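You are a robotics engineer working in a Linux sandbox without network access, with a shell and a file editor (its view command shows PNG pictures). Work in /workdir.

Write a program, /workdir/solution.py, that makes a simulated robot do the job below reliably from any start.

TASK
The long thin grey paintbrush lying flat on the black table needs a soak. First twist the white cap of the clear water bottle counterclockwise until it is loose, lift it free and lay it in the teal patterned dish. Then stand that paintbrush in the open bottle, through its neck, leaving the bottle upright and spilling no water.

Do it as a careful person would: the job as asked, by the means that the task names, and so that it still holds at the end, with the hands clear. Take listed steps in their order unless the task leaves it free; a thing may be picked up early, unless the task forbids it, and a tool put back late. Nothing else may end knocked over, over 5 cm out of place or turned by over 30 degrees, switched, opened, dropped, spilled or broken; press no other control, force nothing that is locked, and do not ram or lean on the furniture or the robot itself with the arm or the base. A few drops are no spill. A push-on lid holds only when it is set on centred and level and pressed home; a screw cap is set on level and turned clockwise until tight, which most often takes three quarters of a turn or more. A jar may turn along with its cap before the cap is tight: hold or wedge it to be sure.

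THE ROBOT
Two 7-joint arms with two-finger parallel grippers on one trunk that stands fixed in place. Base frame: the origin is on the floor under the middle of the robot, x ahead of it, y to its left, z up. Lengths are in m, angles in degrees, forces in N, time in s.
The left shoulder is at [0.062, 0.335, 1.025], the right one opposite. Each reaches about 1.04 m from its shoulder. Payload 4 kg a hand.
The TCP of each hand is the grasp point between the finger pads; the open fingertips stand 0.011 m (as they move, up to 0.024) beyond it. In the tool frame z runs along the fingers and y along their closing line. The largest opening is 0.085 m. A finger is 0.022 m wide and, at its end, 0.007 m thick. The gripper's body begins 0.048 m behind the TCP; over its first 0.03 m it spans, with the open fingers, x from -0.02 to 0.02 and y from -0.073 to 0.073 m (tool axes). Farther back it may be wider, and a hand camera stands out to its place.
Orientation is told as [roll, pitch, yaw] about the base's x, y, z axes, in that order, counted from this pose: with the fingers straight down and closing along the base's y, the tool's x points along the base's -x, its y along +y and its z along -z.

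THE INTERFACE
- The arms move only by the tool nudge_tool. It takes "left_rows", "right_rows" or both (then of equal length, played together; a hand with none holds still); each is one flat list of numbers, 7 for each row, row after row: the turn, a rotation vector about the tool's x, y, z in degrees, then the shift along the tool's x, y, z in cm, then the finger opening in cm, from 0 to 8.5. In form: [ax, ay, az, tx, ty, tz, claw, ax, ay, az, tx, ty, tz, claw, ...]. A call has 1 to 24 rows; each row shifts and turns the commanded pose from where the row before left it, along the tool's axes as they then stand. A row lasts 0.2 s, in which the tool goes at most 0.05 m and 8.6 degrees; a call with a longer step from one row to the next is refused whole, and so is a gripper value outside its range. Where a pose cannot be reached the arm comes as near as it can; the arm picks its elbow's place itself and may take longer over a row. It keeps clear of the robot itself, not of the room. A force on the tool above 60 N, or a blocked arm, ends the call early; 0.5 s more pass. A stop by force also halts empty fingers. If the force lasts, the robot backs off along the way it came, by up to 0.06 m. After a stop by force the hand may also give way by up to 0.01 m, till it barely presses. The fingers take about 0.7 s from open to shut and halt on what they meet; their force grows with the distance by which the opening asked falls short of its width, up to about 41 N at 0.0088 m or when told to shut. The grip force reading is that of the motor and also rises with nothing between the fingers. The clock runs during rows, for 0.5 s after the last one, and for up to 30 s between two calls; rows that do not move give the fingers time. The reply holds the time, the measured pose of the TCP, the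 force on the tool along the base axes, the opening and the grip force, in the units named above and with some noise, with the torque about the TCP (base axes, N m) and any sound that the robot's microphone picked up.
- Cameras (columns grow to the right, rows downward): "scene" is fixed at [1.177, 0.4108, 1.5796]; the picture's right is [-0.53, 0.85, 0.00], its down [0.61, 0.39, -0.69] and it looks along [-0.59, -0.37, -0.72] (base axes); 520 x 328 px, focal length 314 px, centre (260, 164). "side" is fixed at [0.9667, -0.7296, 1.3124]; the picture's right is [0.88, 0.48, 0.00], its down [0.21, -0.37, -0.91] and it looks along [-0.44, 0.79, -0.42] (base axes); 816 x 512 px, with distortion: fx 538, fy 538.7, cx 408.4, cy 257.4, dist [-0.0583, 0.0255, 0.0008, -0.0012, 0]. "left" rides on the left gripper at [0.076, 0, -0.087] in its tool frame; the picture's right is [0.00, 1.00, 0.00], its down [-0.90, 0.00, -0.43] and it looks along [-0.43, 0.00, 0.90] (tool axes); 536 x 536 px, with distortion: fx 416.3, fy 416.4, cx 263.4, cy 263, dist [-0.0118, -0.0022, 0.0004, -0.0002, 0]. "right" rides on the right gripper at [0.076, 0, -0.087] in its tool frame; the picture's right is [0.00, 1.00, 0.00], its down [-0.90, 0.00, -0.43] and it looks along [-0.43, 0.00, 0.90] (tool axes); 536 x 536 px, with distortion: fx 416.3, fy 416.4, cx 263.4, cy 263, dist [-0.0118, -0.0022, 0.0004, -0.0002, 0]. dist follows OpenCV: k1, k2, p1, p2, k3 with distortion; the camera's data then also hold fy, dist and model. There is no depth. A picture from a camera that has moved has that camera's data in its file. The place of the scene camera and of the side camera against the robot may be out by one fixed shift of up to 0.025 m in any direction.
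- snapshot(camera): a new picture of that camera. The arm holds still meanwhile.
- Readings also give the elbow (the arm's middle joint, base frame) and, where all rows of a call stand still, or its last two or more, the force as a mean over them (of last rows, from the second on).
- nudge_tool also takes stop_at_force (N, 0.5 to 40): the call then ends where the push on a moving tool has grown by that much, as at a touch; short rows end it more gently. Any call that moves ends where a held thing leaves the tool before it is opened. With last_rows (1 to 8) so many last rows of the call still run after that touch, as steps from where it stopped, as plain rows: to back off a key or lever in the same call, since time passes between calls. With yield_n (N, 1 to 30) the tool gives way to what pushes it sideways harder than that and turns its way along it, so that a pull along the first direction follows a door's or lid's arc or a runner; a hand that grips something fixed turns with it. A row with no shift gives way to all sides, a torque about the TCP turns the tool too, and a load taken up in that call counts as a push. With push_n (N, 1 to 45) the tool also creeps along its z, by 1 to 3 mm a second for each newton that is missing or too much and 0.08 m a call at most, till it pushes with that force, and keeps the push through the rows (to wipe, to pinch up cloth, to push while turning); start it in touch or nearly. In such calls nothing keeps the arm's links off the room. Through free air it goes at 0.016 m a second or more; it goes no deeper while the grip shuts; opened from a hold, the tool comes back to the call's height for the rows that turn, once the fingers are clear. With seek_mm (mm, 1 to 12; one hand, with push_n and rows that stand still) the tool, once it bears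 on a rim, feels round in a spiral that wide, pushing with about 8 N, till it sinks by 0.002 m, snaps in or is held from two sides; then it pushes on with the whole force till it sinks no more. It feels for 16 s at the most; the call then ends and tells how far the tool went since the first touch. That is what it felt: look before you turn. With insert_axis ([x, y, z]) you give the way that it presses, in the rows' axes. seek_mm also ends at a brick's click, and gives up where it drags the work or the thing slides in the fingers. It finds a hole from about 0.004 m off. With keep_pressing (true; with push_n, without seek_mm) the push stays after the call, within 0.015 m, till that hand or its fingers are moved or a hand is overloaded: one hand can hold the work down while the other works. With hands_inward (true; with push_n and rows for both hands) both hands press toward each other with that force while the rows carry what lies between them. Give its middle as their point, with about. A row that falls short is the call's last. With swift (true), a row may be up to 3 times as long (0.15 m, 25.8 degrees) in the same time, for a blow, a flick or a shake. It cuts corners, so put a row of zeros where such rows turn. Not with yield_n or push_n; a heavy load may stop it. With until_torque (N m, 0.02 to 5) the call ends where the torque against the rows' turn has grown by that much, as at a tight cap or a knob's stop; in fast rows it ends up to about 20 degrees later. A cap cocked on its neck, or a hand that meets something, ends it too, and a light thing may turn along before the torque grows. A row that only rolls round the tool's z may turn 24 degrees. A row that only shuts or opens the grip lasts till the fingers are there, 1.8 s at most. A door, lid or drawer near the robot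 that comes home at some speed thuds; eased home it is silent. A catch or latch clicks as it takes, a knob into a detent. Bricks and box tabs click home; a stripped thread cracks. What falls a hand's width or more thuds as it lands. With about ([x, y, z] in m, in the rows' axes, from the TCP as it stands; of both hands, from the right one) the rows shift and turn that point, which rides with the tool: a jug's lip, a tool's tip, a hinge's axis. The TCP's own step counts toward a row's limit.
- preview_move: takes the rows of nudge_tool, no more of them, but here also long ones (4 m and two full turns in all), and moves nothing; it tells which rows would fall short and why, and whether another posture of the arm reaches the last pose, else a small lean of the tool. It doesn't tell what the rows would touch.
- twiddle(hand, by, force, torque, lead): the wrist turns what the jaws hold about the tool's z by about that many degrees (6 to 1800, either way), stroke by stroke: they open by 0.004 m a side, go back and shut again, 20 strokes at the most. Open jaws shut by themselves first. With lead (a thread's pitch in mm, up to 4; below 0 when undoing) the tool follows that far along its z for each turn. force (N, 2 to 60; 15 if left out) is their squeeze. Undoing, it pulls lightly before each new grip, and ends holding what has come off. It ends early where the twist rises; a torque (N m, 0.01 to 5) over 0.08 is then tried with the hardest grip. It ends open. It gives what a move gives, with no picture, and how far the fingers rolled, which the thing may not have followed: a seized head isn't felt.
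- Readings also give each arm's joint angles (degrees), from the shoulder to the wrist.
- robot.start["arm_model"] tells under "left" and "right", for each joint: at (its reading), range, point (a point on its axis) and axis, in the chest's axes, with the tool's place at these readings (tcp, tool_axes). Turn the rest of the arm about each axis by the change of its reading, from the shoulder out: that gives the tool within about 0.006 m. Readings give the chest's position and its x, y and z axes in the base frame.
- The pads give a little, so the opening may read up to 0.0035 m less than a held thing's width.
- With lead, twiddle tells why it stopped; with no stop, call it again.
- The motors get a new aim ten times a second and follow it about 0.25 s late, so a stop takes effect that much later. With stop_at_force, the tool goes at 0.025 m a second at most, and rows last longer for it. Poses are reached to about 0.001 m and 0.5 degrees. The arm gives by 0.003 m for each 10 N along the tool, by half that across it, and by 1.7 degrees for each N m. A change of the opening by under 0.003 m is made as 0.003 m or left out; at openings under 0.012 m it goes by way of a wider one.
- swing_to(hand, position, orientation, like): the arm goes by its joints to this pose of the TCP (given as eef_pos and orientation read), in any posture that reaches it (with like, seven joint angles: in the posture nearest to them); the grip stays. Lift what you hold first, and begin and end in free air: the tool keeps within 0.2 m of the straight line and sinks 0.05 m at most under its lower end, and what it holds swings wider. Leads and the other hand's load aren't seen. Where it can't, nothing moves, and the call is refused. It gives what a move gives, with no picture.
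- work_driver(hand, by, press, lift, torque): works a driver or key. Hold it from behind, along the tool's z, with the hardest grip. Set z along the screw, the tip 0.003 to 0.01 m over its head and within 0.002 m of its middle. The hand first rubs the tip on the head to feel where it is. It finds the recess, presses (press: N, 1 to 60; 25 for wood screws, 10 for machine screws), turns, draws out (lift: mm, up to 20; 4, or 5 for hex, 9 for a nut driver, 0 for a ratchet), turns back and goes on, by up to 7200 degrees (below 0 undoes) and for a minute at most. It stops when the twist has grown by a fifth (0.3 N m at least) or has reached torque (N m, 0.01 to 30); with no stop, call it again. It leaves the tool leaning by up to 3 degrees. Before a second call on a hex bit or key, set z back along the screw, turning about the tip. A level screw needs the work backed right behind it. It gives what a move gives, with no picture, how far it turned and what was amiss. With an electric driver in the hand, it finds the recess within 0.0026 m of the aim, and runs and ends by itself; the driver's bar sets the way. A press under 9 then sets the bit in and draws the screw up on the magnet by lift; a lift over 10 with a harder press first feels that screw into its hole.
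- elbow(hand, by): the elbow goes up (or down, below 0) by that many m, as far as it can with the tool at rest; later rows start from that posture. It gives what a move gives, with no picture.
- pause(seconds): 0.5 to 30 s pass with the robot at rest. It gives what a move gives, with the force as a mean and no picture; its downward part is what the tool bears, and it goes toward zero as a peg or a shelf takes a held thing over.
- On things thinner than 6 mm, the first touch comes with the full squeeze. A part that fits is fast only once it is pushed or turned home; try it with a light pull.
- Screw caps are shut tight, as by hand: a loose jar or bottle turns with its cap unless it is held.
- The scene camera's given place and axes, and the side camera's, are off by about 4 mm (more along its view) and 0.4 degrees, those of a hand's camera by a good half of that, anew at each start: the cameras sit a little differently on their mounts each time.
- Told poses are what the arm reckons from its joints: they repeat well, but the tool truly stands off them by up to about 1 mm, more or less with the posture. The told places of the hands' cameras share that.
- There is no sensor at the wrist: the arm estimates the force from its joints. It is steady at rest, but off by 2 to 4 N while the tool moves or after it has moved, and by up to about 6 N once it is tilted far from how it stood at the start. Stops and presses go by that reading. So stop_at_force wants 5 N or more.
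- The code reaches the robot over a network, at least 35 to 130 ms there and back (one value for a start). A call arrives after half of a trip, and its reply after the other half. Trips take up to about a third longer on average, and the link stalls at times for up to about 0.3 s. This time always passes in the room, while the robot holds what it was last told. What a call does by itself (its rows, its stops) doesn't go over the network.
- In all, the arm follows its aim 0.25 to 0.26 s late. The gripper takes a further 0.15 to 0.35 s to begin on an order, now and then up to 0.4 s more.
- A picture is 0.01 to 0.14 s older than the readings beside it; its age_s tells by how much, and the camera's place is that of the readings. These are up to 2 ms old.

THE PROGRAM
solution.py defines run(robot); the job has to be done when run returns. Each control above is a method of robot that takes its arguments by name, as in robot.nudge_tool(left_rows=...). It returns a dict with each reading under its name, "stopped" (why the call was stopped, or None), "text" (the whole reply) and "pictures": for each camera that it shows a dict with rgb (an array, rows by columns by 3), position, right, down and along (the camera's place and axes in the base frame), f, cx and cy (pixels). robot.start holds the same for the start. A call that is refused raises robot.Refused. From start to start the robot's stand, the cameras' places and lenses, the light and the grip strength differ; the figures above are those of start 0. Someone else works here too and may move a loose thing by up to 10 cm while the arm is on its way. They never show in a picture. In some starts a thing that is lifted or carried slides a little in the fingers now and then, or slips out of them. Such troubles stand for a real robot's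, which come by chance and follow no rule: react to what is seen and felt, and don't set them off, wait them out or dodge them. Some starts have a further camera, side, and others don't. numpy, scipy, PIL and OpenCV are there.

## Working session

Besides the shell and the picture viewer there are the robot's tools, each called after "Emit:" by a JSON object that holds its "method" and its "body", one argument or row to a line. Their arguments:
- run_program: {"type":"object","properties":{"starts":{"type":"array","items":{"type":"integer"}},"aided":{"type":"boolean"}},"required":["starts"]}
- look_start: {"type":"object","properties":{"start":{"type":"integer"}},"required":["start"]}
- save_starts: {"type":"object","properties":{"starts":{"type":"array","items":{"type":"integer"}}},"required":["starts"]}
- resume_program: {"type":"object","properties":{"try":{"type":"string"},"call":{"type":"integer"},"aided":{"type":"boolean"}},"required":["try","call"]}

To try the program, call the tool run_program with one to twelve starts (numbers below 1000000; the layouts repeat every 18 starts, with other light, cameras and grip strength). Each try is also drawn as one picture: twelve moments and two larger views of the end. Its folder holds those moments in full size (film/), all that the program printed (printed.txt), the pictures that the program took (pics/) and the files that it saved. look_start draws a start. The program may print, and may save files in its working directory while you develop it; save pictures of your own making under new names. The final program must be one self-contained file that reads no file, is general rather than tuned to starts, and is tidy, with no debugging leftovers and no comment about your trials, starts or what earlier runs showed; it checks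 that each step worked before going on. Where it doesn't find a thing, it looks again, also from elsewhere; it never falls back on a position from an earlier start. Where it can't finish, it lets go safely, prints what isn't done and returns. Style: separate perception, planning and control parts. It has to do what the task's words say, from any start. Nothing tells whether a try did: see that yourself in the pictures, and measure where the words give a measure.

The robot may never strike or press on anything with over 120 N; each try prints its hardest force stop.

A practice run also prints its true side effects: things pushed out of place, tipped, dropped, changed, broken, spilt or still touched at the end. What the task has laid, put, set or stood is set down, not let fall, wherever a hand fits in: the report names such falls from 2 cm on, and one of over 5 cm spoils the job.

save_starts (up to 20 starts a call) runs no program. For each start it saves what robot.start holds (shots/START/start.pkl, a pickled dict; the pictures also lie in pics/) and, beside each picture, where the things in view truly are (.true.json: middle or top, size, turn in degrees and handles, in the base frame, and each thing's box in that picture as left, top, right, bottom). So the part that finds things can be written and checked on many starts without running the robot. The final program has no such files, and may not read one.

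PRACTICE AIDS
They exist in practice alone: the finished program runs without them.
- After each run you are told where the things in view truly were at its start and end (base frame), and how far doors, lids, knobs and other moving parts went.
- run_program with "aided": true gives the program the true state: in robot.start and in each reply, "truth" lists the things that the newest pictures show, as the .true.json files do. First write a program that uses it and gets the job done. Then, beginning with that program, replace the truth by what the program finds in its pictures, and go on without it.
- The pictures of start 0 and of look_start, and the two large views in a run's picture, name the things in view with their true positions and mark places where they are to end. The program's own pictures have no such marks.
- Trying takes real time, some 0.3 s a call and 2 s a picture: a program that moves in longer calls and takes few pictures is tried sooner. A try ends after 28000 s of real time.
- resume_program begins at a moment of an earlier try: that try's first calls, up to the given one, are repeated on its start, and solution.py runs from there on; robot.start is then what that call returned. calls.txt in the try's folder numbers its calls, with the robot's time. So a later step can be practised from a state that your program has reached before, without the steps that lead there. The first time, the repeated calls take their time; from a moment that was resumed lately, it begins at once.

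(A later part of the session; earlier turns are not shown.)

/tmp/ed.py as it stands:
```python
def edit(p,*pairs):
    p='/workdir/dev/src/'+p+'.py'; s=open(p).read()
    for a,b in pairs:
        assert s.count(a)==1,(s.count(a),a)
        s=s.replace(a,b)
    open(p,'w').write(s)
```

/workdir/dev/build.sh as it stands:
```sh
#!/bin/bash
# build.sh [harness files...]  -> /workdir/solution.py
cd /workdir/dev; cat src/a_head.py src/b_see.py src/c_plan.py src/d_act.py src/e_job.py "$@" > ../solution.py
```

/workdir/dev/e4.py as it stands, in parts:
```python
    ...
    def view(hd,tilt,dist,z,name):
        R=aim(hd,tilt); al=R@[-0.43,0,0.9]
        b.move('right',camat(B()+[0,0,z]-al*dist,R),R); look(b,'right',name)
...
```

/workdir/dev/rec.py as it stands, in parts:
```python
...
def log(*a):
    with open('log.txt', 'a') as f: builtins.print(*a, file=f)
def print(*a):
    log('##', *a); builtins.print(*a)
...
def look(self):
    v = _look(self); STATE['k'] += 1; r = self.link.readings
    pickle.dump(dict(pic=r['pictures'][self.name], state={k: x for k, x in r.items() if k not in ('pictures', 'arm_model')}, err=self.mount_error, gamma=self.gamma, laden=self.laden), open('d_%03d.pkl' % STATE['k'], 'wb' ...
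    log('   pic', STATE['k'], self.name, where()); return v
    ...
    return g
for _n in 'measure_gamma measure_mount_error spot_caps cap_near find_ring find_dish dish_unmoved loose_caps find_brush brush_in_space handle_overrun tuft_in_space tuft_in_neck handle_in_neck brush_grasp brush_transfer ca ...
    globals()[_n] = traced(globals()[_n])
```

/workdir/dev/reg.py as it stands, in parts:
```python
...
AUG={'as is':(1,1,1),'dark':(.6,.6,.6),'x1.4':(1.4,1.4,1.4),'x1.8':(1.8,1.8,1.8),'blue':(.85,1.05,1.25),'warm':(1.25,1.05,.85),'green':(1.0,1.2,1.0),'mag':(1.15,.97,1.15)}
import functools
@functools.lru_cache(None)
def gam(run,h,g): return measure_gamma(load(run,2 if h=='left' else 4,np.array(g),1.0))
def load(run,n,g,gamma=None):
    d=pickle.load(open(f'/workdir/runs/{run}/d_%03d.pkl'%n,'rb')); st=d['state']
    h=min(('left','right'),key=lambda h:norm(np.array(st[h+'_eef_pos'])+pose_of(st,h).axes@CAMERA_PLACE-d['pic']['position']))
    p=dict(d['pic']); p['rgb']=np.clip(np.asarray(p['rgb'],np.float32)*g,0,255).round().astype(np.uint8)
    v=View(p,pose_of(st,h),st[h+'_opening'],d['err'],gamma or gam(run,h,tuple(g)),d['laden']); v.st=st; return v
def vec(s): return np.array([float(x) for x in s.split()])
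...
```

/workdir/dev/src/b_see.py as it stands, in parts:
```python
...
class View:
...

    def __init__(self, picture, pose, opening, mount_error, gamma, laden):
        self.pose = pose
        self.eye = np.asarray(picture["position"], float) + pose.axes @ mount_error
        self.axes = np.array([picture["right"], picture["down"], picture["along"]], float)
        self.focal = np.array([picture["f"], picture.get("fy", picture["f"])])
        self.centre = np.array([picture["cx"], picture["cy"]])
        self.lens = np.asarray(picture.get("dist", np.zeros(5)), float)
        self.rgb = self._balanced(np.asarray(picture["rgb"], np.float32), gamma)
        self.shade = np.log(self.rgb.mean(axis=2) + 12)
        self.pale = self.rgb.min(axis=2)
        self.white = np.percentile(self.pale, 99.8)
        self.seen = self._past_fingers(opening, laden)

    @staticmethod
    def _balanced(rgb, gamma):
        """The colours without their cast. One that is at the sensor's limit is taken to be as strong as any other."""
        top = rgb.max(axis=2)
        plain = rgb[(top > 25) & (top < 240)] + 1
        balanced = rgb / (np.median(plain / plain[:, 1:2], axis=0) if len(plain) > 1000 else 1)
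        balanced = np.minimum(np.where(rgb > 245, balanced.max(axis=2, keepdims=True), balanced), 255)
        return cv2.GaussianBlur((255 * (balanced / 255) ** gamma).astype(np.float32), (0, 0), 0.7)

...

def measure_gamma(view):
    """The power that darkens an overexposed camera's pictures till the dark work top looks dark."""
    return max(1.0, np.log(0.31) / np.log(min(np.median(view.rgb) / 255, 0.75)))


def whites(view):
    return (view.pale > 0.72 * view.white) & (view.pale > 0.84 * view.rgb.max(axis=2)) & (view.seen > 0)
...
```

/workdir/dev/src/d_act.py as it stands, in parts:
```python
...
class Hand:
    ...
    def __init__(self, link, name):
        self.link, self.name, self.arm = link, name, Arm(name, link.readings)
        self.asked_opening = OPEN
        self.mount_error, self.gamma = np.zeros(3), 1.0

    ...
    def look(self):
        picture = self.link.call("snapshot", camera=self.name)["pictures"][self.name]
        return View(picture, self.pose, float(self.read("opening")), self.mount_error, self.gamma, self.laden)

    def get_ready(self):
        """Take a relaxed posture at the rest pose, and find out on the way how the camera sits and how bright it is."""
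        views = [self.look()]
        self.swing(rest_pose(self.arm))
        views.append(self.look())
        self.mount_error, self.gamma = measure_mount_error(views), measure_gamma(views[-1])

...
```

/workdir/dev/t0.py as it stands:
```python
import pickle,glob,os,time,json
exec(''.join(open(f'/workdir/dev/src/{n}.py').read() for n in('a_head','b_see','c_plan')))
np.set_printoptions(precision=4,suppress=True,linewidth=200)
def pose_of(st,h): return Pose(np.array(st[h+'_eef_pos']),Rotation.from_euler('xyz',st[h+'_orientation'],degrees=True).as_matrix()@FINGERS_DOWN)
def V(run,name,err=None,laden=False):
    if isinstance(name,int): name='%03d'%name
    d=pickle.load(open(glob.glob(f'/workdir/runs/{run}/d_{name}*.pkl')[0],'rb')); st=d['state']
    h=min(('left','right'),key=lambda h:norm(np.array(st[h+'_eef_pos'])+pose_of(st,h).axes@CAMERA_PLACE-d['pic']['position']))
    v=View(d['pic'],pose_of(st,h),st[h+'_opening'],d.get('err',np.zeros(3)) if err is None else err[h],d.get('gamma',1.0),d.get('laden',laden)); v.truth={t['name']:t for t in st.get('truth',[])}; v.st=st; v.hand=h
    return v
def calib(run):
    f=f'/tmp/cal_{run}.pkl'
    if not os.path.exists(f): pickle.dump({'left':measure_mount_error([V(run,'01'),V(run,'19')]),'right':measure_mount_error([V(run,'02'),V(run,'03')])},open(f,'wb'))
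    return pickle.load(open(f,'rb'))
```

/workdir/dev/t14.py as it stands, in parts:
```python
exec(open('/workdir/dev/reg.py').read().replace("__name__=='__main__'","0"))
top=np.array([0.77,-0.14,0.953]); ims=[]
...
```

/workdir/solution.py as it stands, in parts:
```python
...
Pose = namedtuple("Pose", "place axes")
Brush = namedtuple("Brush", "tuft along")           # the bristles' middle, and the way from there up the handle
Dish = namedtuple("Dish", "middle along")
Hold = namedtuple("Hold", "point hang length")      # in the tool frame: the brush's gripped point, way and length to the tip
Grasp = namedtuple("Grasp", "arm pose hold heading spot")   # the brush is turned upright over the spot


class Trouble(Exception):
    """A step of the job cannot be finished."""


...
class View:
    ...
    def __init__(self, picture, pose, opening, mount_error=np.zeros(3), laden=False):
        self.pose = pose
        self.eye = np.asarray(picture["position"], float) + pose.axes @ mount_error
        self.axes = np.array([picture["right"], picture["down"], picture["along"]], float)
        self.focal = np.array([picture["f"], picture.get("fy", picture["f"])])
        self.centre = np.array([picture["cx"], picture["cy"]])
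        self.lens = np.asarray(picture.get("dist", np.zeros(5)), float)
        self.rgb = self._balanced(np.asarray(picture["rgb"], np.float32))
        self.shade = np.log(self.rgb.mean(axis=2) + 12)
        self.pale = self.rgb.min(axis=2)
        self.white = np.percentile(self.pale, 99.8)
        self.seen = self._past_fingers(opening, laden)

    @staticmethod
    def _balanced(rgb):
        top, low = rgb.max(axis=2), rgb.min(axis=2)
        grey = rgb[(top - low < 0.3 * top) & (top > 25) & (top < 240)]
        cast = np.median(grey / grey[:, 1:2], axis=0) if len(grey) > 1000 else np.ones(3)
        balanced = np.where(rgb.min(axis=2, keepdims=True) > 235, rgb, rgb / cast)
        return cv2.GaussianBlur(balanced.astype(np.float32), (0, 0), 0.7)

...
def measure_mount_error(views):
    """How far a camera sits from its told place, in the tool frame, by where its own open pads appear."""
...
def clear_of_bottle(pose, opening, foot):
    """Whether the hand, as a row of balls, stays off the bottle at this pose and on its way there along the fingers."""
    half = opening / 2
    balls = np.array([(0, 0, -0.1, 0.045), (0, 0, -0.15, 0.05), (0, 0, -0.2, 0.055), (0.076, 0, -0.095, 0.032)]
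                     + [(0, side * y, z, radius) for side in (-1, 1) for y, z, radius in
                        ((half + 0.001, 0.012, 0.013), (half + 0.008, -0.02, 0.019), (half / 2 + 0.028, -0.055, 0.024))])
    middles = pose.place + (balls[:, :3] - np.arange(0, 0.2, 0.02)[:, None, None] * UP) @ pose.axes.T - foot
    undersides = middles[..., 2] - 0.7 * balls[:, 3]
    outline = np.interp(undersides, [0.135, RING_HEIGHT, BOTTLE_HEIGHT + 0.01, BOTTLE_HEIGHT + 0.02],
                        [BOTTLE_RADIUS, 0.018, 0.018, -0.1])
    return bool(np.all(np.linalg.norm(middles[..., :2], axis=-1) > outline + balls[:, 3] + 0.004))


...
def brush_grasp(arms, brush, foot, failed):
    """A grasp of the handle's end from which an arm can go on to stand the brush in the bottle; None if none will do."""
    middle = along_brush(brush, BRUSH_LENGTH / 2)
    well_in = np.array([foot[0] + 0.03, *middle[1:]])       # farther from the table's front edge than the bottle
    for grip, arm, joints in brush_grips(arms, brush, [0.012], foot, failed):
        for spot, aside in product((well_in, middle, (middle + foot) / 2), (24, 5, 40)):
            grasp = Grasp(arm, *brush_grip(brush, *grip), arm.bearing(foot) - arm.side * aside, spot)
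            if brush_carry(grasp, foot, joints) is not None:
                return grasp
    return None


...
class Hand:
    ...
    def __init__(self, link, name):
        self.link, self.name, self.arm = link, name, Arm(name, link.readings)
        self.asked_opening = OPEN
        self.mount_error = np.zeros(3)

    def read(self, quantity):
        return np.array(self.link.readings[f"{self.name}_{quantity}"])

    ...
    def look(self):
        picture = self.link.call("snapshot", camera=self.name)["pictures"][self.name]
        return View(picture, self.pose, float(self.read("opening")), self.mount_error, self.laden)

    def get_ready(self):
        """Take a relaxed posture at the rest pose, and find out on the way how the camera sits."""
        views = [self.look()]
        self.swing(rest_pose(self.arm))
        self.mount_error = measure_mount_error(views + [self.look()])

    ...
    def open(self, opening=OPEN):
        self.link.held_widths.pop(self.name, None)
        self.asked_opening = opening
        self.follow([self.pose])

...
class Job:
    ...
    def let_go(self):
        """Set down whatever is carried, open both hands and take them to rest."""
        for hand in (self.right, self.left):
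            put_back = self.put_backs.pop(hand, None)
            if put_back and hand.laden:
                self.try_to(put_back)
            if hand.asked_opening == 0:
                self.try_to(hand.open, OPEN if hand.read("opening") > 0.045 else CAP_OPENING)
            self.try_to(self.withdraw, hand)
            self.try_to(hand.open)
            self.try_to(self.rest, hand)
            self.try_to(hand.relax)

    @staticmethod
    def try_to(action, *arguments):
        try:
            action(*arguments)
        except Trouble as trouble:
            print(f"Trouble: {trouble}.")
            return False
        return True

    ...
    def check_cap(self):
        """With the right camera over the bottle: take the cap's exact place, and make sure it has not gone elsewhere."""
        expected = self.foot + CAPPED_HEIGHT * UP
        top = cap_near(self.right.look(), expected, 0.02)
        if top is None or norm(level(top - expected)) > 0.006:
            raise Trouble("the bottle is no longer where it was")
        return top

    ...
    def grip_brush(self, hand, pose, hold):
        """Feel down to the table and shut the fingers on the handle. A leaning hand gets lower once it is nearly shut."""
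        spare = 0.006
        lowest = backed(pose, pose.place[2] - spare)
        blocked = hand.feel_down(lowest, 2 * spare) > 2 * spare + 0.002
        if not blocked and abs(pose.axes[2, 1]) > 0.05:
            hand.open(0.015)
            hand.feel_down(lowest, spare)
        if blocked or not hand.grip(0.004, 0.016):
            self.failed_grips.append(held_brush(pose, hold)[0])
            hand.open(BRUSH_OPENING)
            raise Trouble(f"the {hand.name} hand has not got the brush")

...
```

```bash
cd /workdir/dev; cp -r src /tmp/src_backup_gamma; cat > /tmp/e.py <<'EOF'
exec(open('/tmp/ed.py').read())
edit('b_see',
 ("def __init__(self, picture, pose, opening, mount_error, gamma, laden):","def __init__(self, picture, pose, opening, mount_error, laden):"),
 ('np.float32), gamma)','np.float32))'),
 ('def _balanced(rgb, gamma):','def _balanced(rgb):'),
 ('cv2.GaussianBlur((255 * (balanced / 255) ** gamma).astype(np.float32), (0, 0), 0.7)','cv2.GaussianBlur(balanced.astype(np.float32), (0, 0), 0.7)'),
 ('''def measure_gamma(view):
    """The power that darkens an overexposed camera's pictures till the dark work top looks dark."""
    return max(1.0, np.log(0.31) / np.log(min(np.median(view.rgb) / 255, 0.75)))


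''',''))
edit('d_act',
 ("self.mount_error, self.gamma = np.zeros(3), 1.0","self.mount_error = np.zeros(3)"),
 ("self.mount_error, self.gamma, self.laden)","self.mount_error, self.laden)"),
 ("how the camera sits and how bright it is.","how the camera sits."),
 ("self.mount_error, self.gamma = measure_mount_error(views), measure_gamma(views[-1])","self.mount_error = measure_mount_error(views)"))
edit('a_head',
 ('''Brush = namedtuple("Brush", "tuft along")           # the bristles' middle, and the way from there up the handle
Dish = namedtuple("Dish", "middle along")
Hold = namedtuple("Hold", "point hang length")      # in the tool frame: the brush's gripped point, way and length to the tip
Grasp = namedtuple("Grasp", "arm pose hold heading spot")   # the brush is turned upright over the spot
''','''Dish = namedtuple("Dish", "middle along")
# The bristles' middle, and the way from there up the handle.
Brush = namedtuple("Brush", "tuft along")
# In the tool frame: the point at which the brush is gripped, and the way and the length from there to its tip.
Hold = namedtuple("Hold", "point hang length")
# A way to take the brush. It is turned upright over the spot, and the fingers then point along the heading.
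Grasp = namedtuple("Grasp", "arm pose hold heading spot")
'''))
edit('c_plan',
 ('''    balls = np.array([(0, 0, -0.1, 0.045), (0, 0, -0.15, 0.05), (0, 0, -0.2, 0.055), (0.076, 0, -0.095, 0.032)]
                     + [(0, side * y, z, radius) for side in (-1, 1) for y, z, radius in
                        ((half + 0.001, 0.012, 0.013), (half + 0.008, -0.02, 0.019), (half / 2 + 0.028, -0.055, 0.024))])
''','''    body = [(0, 0, -0.1, 0.045), (0, 0, -0.15, 0.05), (0, 0, -0.2, 0.055), (0.076, 0, -0.095, 0.032)]
    finger = [(half + 0.001, 0.012, 0.013), (half + 0.008, -0.02, 0.019), (half / 2 + 0.028, -0.055, 0.024)]
    balls = np.array(body + [(0, side * y, z, radius) for side in (-1, 1) for y, z, radius in finger])
'''),
 ('"""A grasp of the handle\'s end from which an arm can go on to stand the brush in the bottle; None if none will do."""',
  '"""A grasp of the handle\'s end from which an arm can go on to stand the brush in the bottle, or None."""'))
edit('e_job',
 ('"""With the right camera over the bottle: take the cap\'s exact place, and make sure it has not gone elsewhere."""',
  '"""With the right camera over the bottle: take the cap\'s exact place, and make sure it has not been moved."""'),
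 ('"""Feel down to the table and shut the fingers on the handle. A leaning hand gets lower once it is nearly shut."""',
  '"""Feel down to the table and shut the fingers on the handle. A leaning hand gets lower when nearly shut."""'),
 ('''            self.try_to(self.rest, hand)
            self.try_to(hand.relax)
''','''            self.try_to(self.rest, hand)
        for hand in (self.right, self.left):
            self.try_to(hand.relax)
'''))
EOF
python3 /tmp/e.py
sed -i 's/ gamma=self.gamma,//; s/measure_gamma //' rec.py
sed -i "s/d.get('gamma',1.0),//" t0.py
python3 - <<'EOF'
s=open('/workdir/dev/reg.py').read()
s=s.replace("""import functools
@functools.lru_cache(None)
def gam(run,h,g): return measure_gamma(load(run,2 if h=='left' else 4,np.array(g),1.0))
def load(run,n,g,gamma=None):""","def load(run,n,g):").replace("gamma or gam(run,h,tuple(g)),","")
open('/workdir/dev/reg.py','w').write(s)
EOF
for f in a_head b_see c_plan d_act; do tail -c 120 src/$f.py | cat -A | tail -4; echo ---; done
./build.sh; awk 'length>120' ../solution.py; grep -n -i gamma ../solution.py; python3 -m pyflakes ../solution.py; python3 -m pycodestyle --max-line-length=120 ../solution.py; grep -n -B4 '^# ---' ../solution.py | head -80
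```

```text
 - np.abs(offsets @ dish.along),$
                      DISH_SIZE[1] / 2 - np.abs(offsets @ np.cross(UP, dish.along)))$
$
$
---
th = (red - blue) / (red + 10)$
    return np.percentile(warmth, 90) > 0.04 and find_ring(view, ring, 0.003) is not None$
---
, joints) is not None:$
                return arm, hold, start, goal$
    raise Trouble("no hand can get at the brush")$
$
---
            self.link.held_widths[self.name] = width$
        return self.laden$
$
$
---
10-import numpy as np
11-from scipy.optimize import least_squares
12-from scipy.spatial.transform import Rotation
13-
14:# ----------------------------------------------------------------------------------------------------------------------
15-# Shapes and geometry
16:# ----------------------------------------------------------------------------------------------------------------------
--
127-    return np.minimum(DISH_SIZE[0] / 2 - np.abs(offsets @ dish.along),
128-                      DISH_SIZE[1] / 2 - np.abs(offsets @ np.cross(UP, dish.along)))
129-
130-
131:# ----------------------------------------------------------------------------------------------------------------------
132-# Perception
133:# ----------------------------------------------------------------------------------------------------------------------
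--
510-    inside = ring + np.linspace(0.001, 0.011, 6)[:, None, None] * towards(np.arange(0, 360, 10.0))
511-    red, _, blue = np.moveaxis(view.sample(view.rgb, inside), 2, 0)
512-    warmth = (red - blue) / (red + 10)
513-    return np.percentile(warmth, 90) > 0.04 and find_ring(view, ring, 0.003) is not None
514:# ----------------------------------------------------------------------------------------------------------------------
515-# Planning
516:# ----------------------------------------------------------------------------------------------------------------------
--
826-            if joints is not None and arm.posture(goal, joints) is not None:
827-                return arm, hold, start, goal
828-    raise Trouble("no hand can get at the brush")
829-
830:# ----------------------------------------------------------------------------------------------------------------------
831-# Control
832:# ----------------------------------------------------------------------------------------------------------------------
--
958-            self.link.held_widths[self.name] = width
959-        return self.laden
960-
961-
962:# ----------------------------------------------------------------------------------------------------------------------
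963-# The job
964:# ----------------------------------------------------------------------------------------------------------------------
python3.13: No module named pyflakes
python3.13: No module named pycodestyle
```

```bash
cd /workdir/dev; printf '\n\n' >> src/b_see.py; printf '\n' >> src/c_plan.py; ./build.sh; python3 - <<'EOF'
import ast,re
s=open('/workdir/solution.py').read(); t=ast.parse(s)
names=set()
for n in ast.walk(t):
    if isinstance(n,(ast.FunctionDef,ast.ClassDef)): names.add(n.name)
    if isinstance(n,ast.Name) and isinstance(n.ctx,ast.Store): names.add(n.id)
    if isinstance(n,ast.Attribute) and isinstance(n.ctx,ast.Store): names.add(n.attr)
    if isinstance(n,ast.alias): names.add(n.asname or n.name)
print([n for n in names if len(re.findall(r'\b'+n+r'\b',s))<2])
# unused args / locals
for f in ast.walk(t):
    if isinstance(f,ast.FunctionDef):
        loads={n.id for n in ast.walk(f) if isinstance(n,ast.Name) and isinstance(n.ctx,ast.Load)}
        st={n.id for n in ast.walk(f) if isinstance(n,ast.Name) and isinstance(n.ctx,ast.Store)}|{a.arg for a in f.args.args}
        u=st-loads-{'_','self'}
        if u: print(f.name,u)
EOF
wc -l ../solution.py; ./build.sh rec.py; ls /workdir/runs | tail -3
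```

```text
[]
1418 ../solution.py
032_start89
032_start95
032_start99
```

Emit:
{"method": "run_program", "body": {
  "starts": [82,111,48,22]
}}

```text
start 82: the program ran to its end; ended at 223 s after 111 calls; force stops 0; side effects: none; picture: runs/033_start82/film.png
truly, at the start (base frame, m): water bottle middle [0.77, -0.14, 0.832], turned -90.0 degrees; grey paintbrush middle [0.74, 0.32, 0.746], turned 0.0 degrees; bottle cap middle [0.77, -0.142, 0.934], turned -90.0 degrees
truly, at the end (base frame, m): water bottle middle [0.771, -0.141, 0.832], turned -90.0 degrees; grey paintbrush middle [0.77, -0.143, 0.844], turned -48.0 degrees; bottle cap middle [0.755, -0.363, 0.764], turned -111.0 degrees; patterned dish middle [0.752, -0.364, 0.75], turned 166.0 degrees
Done: the cap lies in the dish and the brush stands in the bottle.

start 111: the program ran to its end; ended at 248 s after 123 calls; force stops 0; side effects: none; picture: runs/033_start111/film.png
truly, at the start (base frame, m): water bottle middle [0.77, -0.09, 0.832], turned -90.0 degrees; grey paintbrush middle [0.74, 0.37, 0.746], turned 0.0 degrees; bottle cap middle [0.77, -0.092, 0.934], turned -90.0 degrees
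truly, at the end (base frame, m): water bottle middle [0.77, -0.091, 0.832], turned -89.0 degrees; grey paintbrush middle [0.772, -0.09, 0.844], turned 122.0 degrees; bottle cap middle [0.754, -0.315, 0.764], turned -109.0 degrees; patterned dish middle [0.752, -0.314, 0.75], turned 166.0 degrees
Done: the cap lies in the dish and the brush stands in the bottle.

start 48: the program ran to its end; ended at 656 s after 333 calls; force stops 0; side effects: none; picture: runs/033_start48/film.png
truly, at the start (base frame, m): water bottle middle [0.77, -0.09, 0.832], turned -90.0 degrees; grey paintbrush middle [0.74, 0.37, 0.746], turned 0.0 degrees; bottle cap middle [0.77, -0.092, 0.934], turned -90.0 degrees
truly, at the end (base frame, m): water bottle middle [0.769, -0.092, 0.832], turned -88.0 degrees; grey paintbrush middle [0.769, -0.089, 0.844], turned -103.0 degrees; bottle cap middle [0.745, -0.319, 0.764], turned -129.0 degrees; patterned dish middle [0.752, -0.314, 0.75], turned 166.0 degrees
truly, parts that move: phone cover turns from 0 (shut) to 175 (open) degrees: -0 at the start, -0 to -0 on the way, -0 at the end
Trouble: what the left hand held has slipped out.
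Trouble: what the left hand held has slipped out.
Trouble: the brush does not stay in one place.
Done: the cap lies in the dish and the brush stands in the bottle.

start 22: the program ran to its end; ended at 218 s after 113 calls; force stops 0; side effects: none; picture: runs/033_start22/film.png
truly, at the start (base frame, m): water bottle middle [0.77, -0.14, 0.832], turned -90.0 degrees; grey paintbrush middle [0.74, 0.32, 0.746], turned 0.0 degrees
truly, at the end (base frame, m): water bottle middle [0.77, -0.141, 0.832], turned -90.0 degrees; grey paintbrush middle [0.768, -0.142, 0.844], turned 42.0 degrees; bottle cap middle [0.757, -0.362, 0.764], turned -107.0 degrees; patterned dish middle [0.752, -0.364, 0.75], turned 166.0 degrees
Done: the cap lies in the dish and the brush stands in the bottle.
```

```bash
cd /workdir/runs/033_start48; grep -n -v ' F \[' log.txt | sed -n '60,260p' | cut -c1-230
```

```text
146:       find_brush None
149:   pic 29 right pick_up_brush>locate_brush>search>look_from
150:       find_brush None
153:   pic 30 left pick_up_brush>locate_brush>search>look_from
154:       find_brush ([0.8004 0.0151 0.7458] [ 0.4669 -0.8843  0.    ])
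156:   pic 31 left pick_up_brush>locate_brush>measure_brush>look_from
158:   pic 32 left pick_up_brush>locate_brush>measure_brush>look_from
159:       find_brush ([0.8003 0.0154 0.7458] [ 0.4637 -0.886   0.    ])
160:       find_brush ([0.7993 0.0149 0.7458] [ 0.4633 -0.8862  0.    ])
161:       brush_in_space ([0.7995 0.0147 0.7494] [ 0.4633 -0.8862  0.0014])
162:       brush_grasp None
163:       brush_grasp (left ([0.6539 0.3681 0.7647] [[ 0.9994  0.0058  0.0349] [ 0.0058 -1.      0.0002] [ 0.0349 -0.     -0.9994]]) ([-0.0006  0.      0.0189] [0.9994 0.     0.0349] 0.1880) -55.2053 [0.7981 0.3686 0.7458])
164:       brush_grasp (left ([0.829  0.3691 0.7665] [[-0.951  -0.0058  0.309 ] [-0.0055  1.      0.0018] [-0.309  -0.     -0.9511]]) ([0.0054 0.     0.02  ] [ 0.9511  0.     -0.309 ] 0.1880) -55.2053 [0.7981 0.3686 0.7458])
165:       brush_transfer (left ([0.0083 0.     0.0192] [ 0.8829 -0.     -0.4695] 0.0500) ([ 0.8175 -0.0188  0.7666] [[-0.4092  0.8861  0.2176] [ 0.7824  0.4635 -0.416 ] [-0.4695 -0.     -0.8829]]) ([0.6902 0.3683 0.7666] [[-0.882
181:   pic 33 left pick_up_brush>locate_brush>search>look_from
182:       find_brush None
185:   pic 34 right pick_up_brush>locate_brush>search>look_from
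186:       find_brush None
189:   pic 35 left pick_up_brush>locate_brush>search>look_from
190:       find_brush None
193:   pic 36 right pick_up_brush>locate_brush>search>look_from
194:       find_brush ([0.6524 0.3687 0.7458] [-0.0495 -0.9988  0.    ])
196:   pic 37 right pick_up_brush>locate_brush>measure_brush>look_from
198:   pic 38 right pick_up_brush>locate_brush>measure_brush>look_from
199:       find_brush ([0.653  0.3675 0.7458] [1.     0.0098 0.    ])
200:       find_brush ([0.6521 0.3679 0.7458] [ 1.    -0.003  0.   ])
201:       brush_in_space ([0.6522 0.3665 0.7487] [ 0.8367  0.2052 -0.5078])
202:       brush_grasp (left ([0.8296 0.3683 0.7665] [[-0.9511 -0.0034  0.309 ] [-0.0032  1.      0.001 ] [-0.309   0.     -0.9511]]) ([0.0054 0.     0.02  ] [ 0.9511 -0.     -0.309 ] 0.1880) -55.2053 [0.7981 0.368  0.7458])
208:   pic 39 left pick_up_brush
209:       handle_overrun 0.0040
216:## Trouble: what the left hand held has slipped out.
223:   pic 40 right brush_is_in_bottle>look_from
224:       find_ring [ 0.769  -0.0926  0.9103]
225:       handle_in_neck False
227:   pic 41 right brush_is_in_bottle>look_from
228:       find_ring [ 0.7688 -0.0927  0.9103]
229:       handle_in_neck False
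231:   pic 42 right locate_bottle>open_neck_near>look_from
232:       find_ring [ 0.7683 -0.0925  0.9103]
235:   pic 43 left pick_up_brush>locate_brush>search>look_from
236:       find_brush ([0.7681 0.0132 0.7458] [ 0.9847 -0.1741  0.    ])
238:   pic 44 left pick_up_brush>locate_brush>measure_brush>look_from
240:   pic 45 left pick_up_brush>locate_brush>measure_brush>look_from
241:       find_brush ([0.7671 0.0148 0.7458] [ 0.9976 -0.0686  0.    ])
242:       find_brush ([0.7674 0.0139 0.7458] [ 0.9894 -0.145   0.    ])
243:       brush_in_space ([0.7674 0.0144 0.7484] [ 0.9649 -0.093   0.2458])
244:       brush_grasp (right ([ 0.9298 -0.0012  0.8106] [[ 0.6097 -0.0959  0.7868] [-0.0588 -0.9954 -0.0758] [ 0.7904  0.     -0.6125]]) ([-0.0088  0.      0.0187] [-0.788   0.     -0.6157] 0.1880) 42.9481 [0.7983 0.0061 0.7705])
249:   pic 46 right pick_up_brush
250:       handle_overrun None
255:   pic 47 left pick_up_brush>locate_brush>search>look_from
256:       find_brush None
259:   pic 48 right pick_up_brush>locate_brush>search>look_from
260:       find_brush ([0.7679 0.0146 0.7458] [0.9999 0.0164 0.    ])
262:   pic 49 right pick_up_brush>locate_brush>measure_brush>look_from
264:   pic 50 right pick_up_brush>locate_brush>measure_brush>look_from
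265:       find_brush ([0.7671 0.0141 0.7458] [ 0.9994 -0.0352  0.    ])
266:       find_brush ([0.7669 0.0129 0.7458] [ 0.9906 -0.137   0.    ])
267:       brush_in_space ([0.7672 0.0132 0.7497] [ 0.9453 -0.107   0.3082])
268:       brush_grasp (left ([ 0.9275 -0.0049  0.8238] [[ 0.6908 -0.1124  0.7142] [-0.0782 -0.9937 -0.0808] [ 0.7188  0.     -0.6952]]) ([-0.0083  0.      0.0192] [-0.8829  0.     -0.4695] 0.1880) -55.1841 [0.7983 0.0036 0.7774])
273:   pic 51 left pick_up_brush
274:       handle_overrun None
278:   pic 52 left pick_up_brush>locate_brush>search>look_from
279:       find_brush None
282:   pic 53 right pick_up_brush>locate_brush>search>look_from
283:       find_brush ([0.7684 0.0138 0.7458] [0.9998 0.0189 0.    ])
285:   pic 54 right pick_up_brush>locate_brush>measure_brush>look_from
287:   pic 55 right pick_up_brush>locate_brush>measure_brush>look_from
288:       find_brush ([0.7673 0.0137 0.7458] [ 0.9993 -0.0381  0.    ])
289:       find_brush ([0.7672 0.0131 0.7458] [ 0.9932 -0.1162  0.    ])
290:       brush_in_space ([0.7674 0.0132 0.7479] [ 0.9639 -0.0948  0.2488])
291:       brush_grasp (right ([ 0.9295 -0.0027  0.8105] [[ 0.6071 -0.0978  0.7886] [-0.0597 -0.9952 -0.0775] [ 0.7924 -0.     -0.61  ]]) ([-0.0088  0.      0.0187] [-0.788   0.     -0.6157] 0.1880) 42.9481 [0.7983 0.0047 0.7702])
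295:   pic 56 right pick_up_brush
296:       handle_overrun None
301:   pic 57 left pick_up_brush>locate_brush>search>look_from
302:       find_brush None
305:   pic 58 right pick_up_brush>locate_brush>search>look_from
306:       find_brush ([0.7677 0.014  0.7458] [0.9999 0.0163 0.    ])
308:   pic 59 right pick_up_brush>locate_brush>measure_brush>look_from
310:   pic 60 right pick_up_brush>locate_brush>measure_brush>look_from
311:       find_brush ([0.7668 0.0138 0.7458] [ 0.9993 -0.0366  0.    ])
312:       find_brush ([0.7669 0.0134 0.7458] [ 0.9909 -0.1342  0.    ])
313:       brush_in_space ([0.7669 0.0135 0.7472] [ 0.9466 -0.1059  0.3045])
314:       brush_grasp (left ([ 0.9275 -0.0044  0.8207] [[ 0.6937 -0.1112  0.7116] [-0.0776 -0.9938 -0.0796] [ 0.716  -0.     -0.6981]]) ([-0.0083  0.      0.0192] [-0.8829  0.     -0.4695] 0.1880) -55.1841 [0.7983 0.004  0.7746])
319:   pic 61 left pick_up_brush
320:       handle_overrun None
323:## Trouble: the brush does not stay in one place.
329:   pic 62 right brush_is_in_bottle>look_from
330:       find_ring [ 0.7692 -0.0927  0.9103]
331:       handle_in_neck False
333:   pic 63 right brush_is_in_bottle>look_from
334:       find_ring [ 0.7688 -0.0931  0.9103]
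335:       handle_in_neck False
337:   pic 64 right locate_bottle>open_neck_near>look_from
338:       find_ring [ 0.7681 -0.0926  0.9103]
341:   pic 65 left pick_up_brush>locate_brush>search>look_from
342:       find_brush None
345:   pic 66 right pick_up_brush>locate_brush>search>look_from
346:       find_brush ([0.7679 0.0136 0.7458] [0.9998 0.0197 0.    ])
348:   pic 67 right pick_up_brush>locate_brush>measure_brush>look_from
350:   pic 68 right pick_up_brush>locate_brush>measure_brush>look_from
351:       find_brush ([0.767  0.0139 0.7458] [ 0.9994 -0.0346  0.    ])
352:       find_brush ([0.7671 0.0132 0.7458] [ 0.9932 -0.1164  0.    ])
353:       brush_in_space ([0.7672 0.0134 0.7479] [ 0.9618 -0.0943  0.257 ])
354:       brush_grasp (left ([ 0.9316 -0.0009  0.8133] [[ 0.7336 -0.1195  0.669 ] [-0.0308 -0.9893 -0.1429] [ 0.6789  0.0842 -0.7294]]) ([-0.0082  0.      0.0192] [-0.8829 -0.     -0.4695] 0.1880) -55.2014 [0.7981 0.0049 0.7711])
359:   pic 69 left pick_up_brush
360:       handle_overrun None
364:   pic 70 left pick_up_brush>locate_brush>search>look_from
365:       find_brush None
368:   pic 71 right pick_up_brush>locate_brush>search>look_from
369:       find_brush ([0.7682 0.0139 0.7458] [0.9999 0.0166 0.    ])
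371:   pic 72 right pick_up_brush>locate_brush>measure_brush>look_from
373:   pic 73 right pick_up_brush>locate_brush>measure_brush>look_from
374:       find_brush ([0.7669 0.014  0.7458] [ 0.9994 -0.035   0.    ])
375:       find_brush ([0.7671 0.0134 0.7458] [ 0.9907 -0.1364  0.    ])
376:       brush_in_space ([0.7671 0.0135 0.7479] [ 0.945  -0.1062  0.3093])
377:       brush_grasp (left ([ 0.9273 -0.0045  0.8222] [[ 0.6901 -0.1116  0.715 ] [-0.0775 -0.9938 -0.0803] [ 0.7195  0.     -0.6945]]) ([-0.0083  0.      0.0192] [-0.8829 -0.     -0.4695] 0.1880) -55.2014 [0.7981 0.004  0.7757])
382:   pic 74 left pick_up_brush
383:       handle_overrun None
387:   pic 75 left pick_up_brush>locate_brush>search>look_from
388:       find_brush None
391:   pic 76 right pick_up_brush>locate_brush>search>look_from
392:       find_brush ([0.7685 0.0144 0.7458] [0.9998 0.0182 0.    ])
394:   pic 77 right pick_up_brush>locate_brush>measure_brush>look_from
396:   pic 78 right pick_up_brush>locate_brush>measure_brush>look_from
397:       find_brush ([0.767  0.0139 0.7458] [ 0.9993 -0.0378  0.    ])
398:       find_brush ([0.767  0.0135 0.7458] [ 0.9908 -0.1354  0.    ])
399:       brush_in_space ([0.7671 0.0136 0.7473] [ 0.9472 -0.1061  0.3026])
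400:       brush_grasp (left ([ 0.9278 -0.0044  0.8205] [[ 0.6952 -0.1113  0.7102] [-0.0779 -0.9938 -0.0795] [ 0.7146  0.     -0.6995]]) ([-0.0083  0.      0.0192] [-0.8829  0.     -0.4695] 0.1880) -55.2014 [0.7981 0.004  0.7745])
405:   pic 79 left pick_up_brush
406:       handle_overrun None
414:   pic 80 right insert_brush>aim_brush>sight_brush>look_from
415:       find_ring [ 0.7679 -0.0932  0.9103]
416:       tuft_in_space None
418:   pic 81 right insert_brush>aim_brush>sight_brush>look_from
419:       find_ring [ 0.769  -0.0926  0.9103]
420:       tuft_in_space [ 0.7767 -0.105   0.9541]
424:   pic 82 right insert_brush>aim_brush>sight_brush>look_from
425:       find_ring [ 0.7694 -0.0923  0.9097]
426:       tuft_in_space None
428:   pic 83 right insert_brush>aim_brush>sight_brush>look_from
429:       find_ring [ 0.7693 -0.0922  0.9097]
430:       tuft_in_space None
432:   pic 84 right insert_brush>aim_brush>sight_brush>look_from
433:       find_ring [ 0.7692 -0.0919  0.9097]
434:       tuft_in_space None
436:   pic 85 right insert_brush>aim_brush>sight_brush>look_from
437:       find_ring [ 0.7694 -0.0926  0.9097]
438:       tuft_in_space [ 0.77   -0.0912  0.9599]
441:   pic 86 right insert_brush
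442:       find_ring [ 0.7694 -0.0915  0.9089]
443:       tuft_in_neck True
454:   pic 87 right brush_is_in_bottle>look_from
455:       find_ring [ 0.7695 -0.0912  0.9089]
456:       handle_in_neck True
460:## Done: the cap lies in the dish and the brush stands in the bottle.
```

View /workdir/runs/033_start48/film.png

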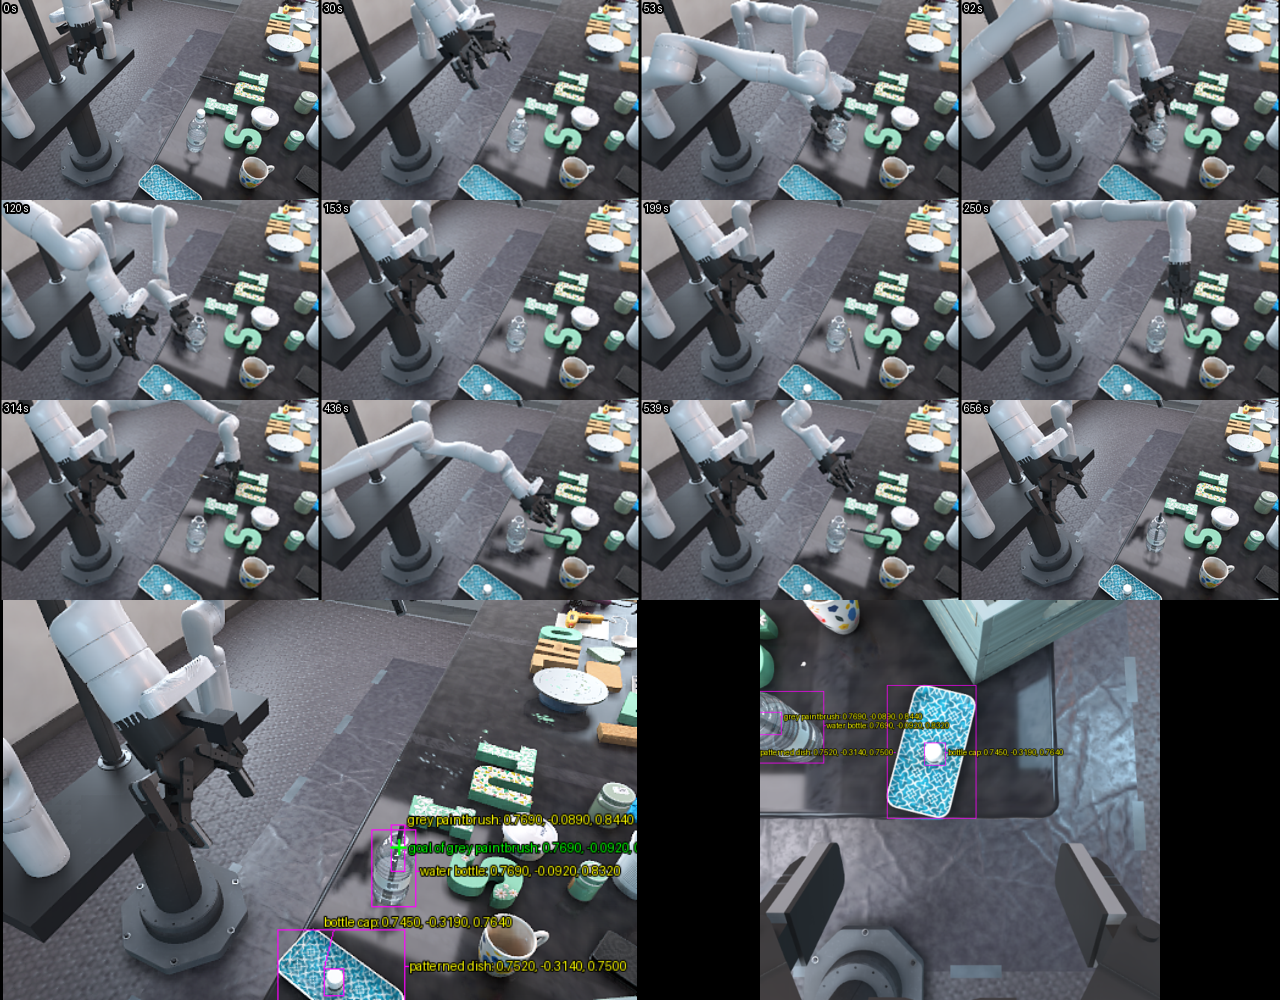

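```bash
cd /workdir/dev; cat /tmp/show2.py; python3 /tmp/show2.py 3 033_start48:67 033_start48:68 033_start48:69 033_start48:73 033_start48:74 033_start48:79; sed -n '400,414p' ../runs/033_start48/log.txt | cut -c1-220
```

```text
import sys; exec(open('/workdir/dev/t0.py').read())
ims=[]
for a in sys.argv[2:]:
    run,n=a.split(':')
    d=pickle.load(open(f'/workdir/runs/{run}/d_%03d.pkl'%int(n),'rb')); im=np.ascontiguousarray(np.asarray(d['pic']['rgb'],np.uint8)[...,::-1]); cv2.putText(im,a,(5,25),0,0.7,(0,255,255),2); ims.append(im)
c=int(sys.argv[1])
while len(ims)%c: ims.append(np.zeros_like(ims[0]))
cv2.imwrite('/tmp/show.png',np.vstack([np.hstack(ims[i:i+c]) for i in range(0,len(ims),c)]))
       brush_grasp (left ([ 0.9278 -0.0044  0.8205] [[ 0.6952 -0.1113  0.7102] [-0.0779 -0.9938 -0.0795] [ 0.7146  0.     -0.6995]]) ([-0.0083  0.      0.0192] [-0.8829  0.     -0.4695] 0.1880) -55.2014 [0.7981 0.004  0.
292 561 pick_up_brush>hover>rest>travel nudge r 12 [0.6126, -0.3542, 1.1529] 0.0853 F [-1.5, 2.5, -1.6] T [-0.23, -0.52, -0.08] q [ 37  15  55  83 -22  60  20] Lz 1.1565 
293 564 pick_up_brush>hover>travel nudge l 11 [0.7566, 0.0139, 0.9878] 0.0853 F [2.2, -1.3, -1.2] T [-0.07, 0.1, 0.04] q [ 26  42 -10  74  50  31 -61] Lz 0.9878 
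294 566 pick_up_brush>hover nudge l 1 [0.7563, 0.0149, 0.9871] 0.0241 F [3.5, 0.2, -0.6] T [-0.19, 0.21, -0.2] q [ 26  42  -9  75  51  30 -62] Lz 0.9871 
295 568 pick_up_brush>hover nudge l 9 [0.8789, 0.0014, 0.8692] 0.0241 F [2.1, -1.3, -1.5] T [-0.05, 0.13, -0.14] q [ 23  66 -12  47  48  31 -51] Lz 0.8692 
   pic 79 left pick_up_brush
       handle_overrun None
297 574 pick_up_brush>grip_brush nudge l 24 [0.9296, -0.0043, 0.8182] 0.0241 F [2.2, -2.3, -0.3] T [0.04, 0.27, 0.05] q [ 23  80 -16  23  44  38 -39] Lz 0.8182 
298 574 pick_up_brush>grip_brush nudge l 2 [0.9337, -0.0055, 0.814] 0.0241 F [3.4, -0.5, -0.8] T [-0.06, 0.34, -0.31] q [ 23  82 -17  20  44  39 -37] Lz 0.814 
299 576 pick_up_brush>grip_brush nudge l 1 [0.9343, -0.0048, 0.8138] 0.0085 F [3.4, -1.0, -1.5] T [-0.11, 0.13, -0.22] q [ 23  82 -17  19  43  39 -37] Lz 0.8138 
300 583 lift_brush nudge l 24 [0.7364, 0.0189, 1.0212] 0.0085 F [2.1, -1.3, -0.3] T [-0.13, 0.06, 0.01] q [ 58  41  49  97  54 -21 -84] Lz 1.0212 
301 587 lift_brush nudge l 20 [0.7555, -0.0749, 1.1372] 0.0085 F [4.1, -1.5, -1.6] T [-0.51, -0.59, -0.41] q [ 41  67  44  81   5 -93 -50] Lz 1.1372 
302 589 insert_brush>aim_brush>carry_brush nudge l 1 [0.7557, -0.077, 1.1368] 0.0085 F [2.3, -2.1, -0.3] T [-0.41, -0.45, -0.09] q [ 41  68  44  80   4 -93 -50] Lz 1.1368 
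303 593 insert_brush>aim_brush>sight_brush>look_from>travel nudge r 8 [0.6721, -0.1362, 0.9862] 0.0853 F [-3.5, 2.7, -4.2] T [0.49, -0.68, -0.63] q [  45   49   48  128 -162   77  143] Lz 1.1361 
   pic 80 right insert_brush>aim_brush>sight_brush>look_from
```

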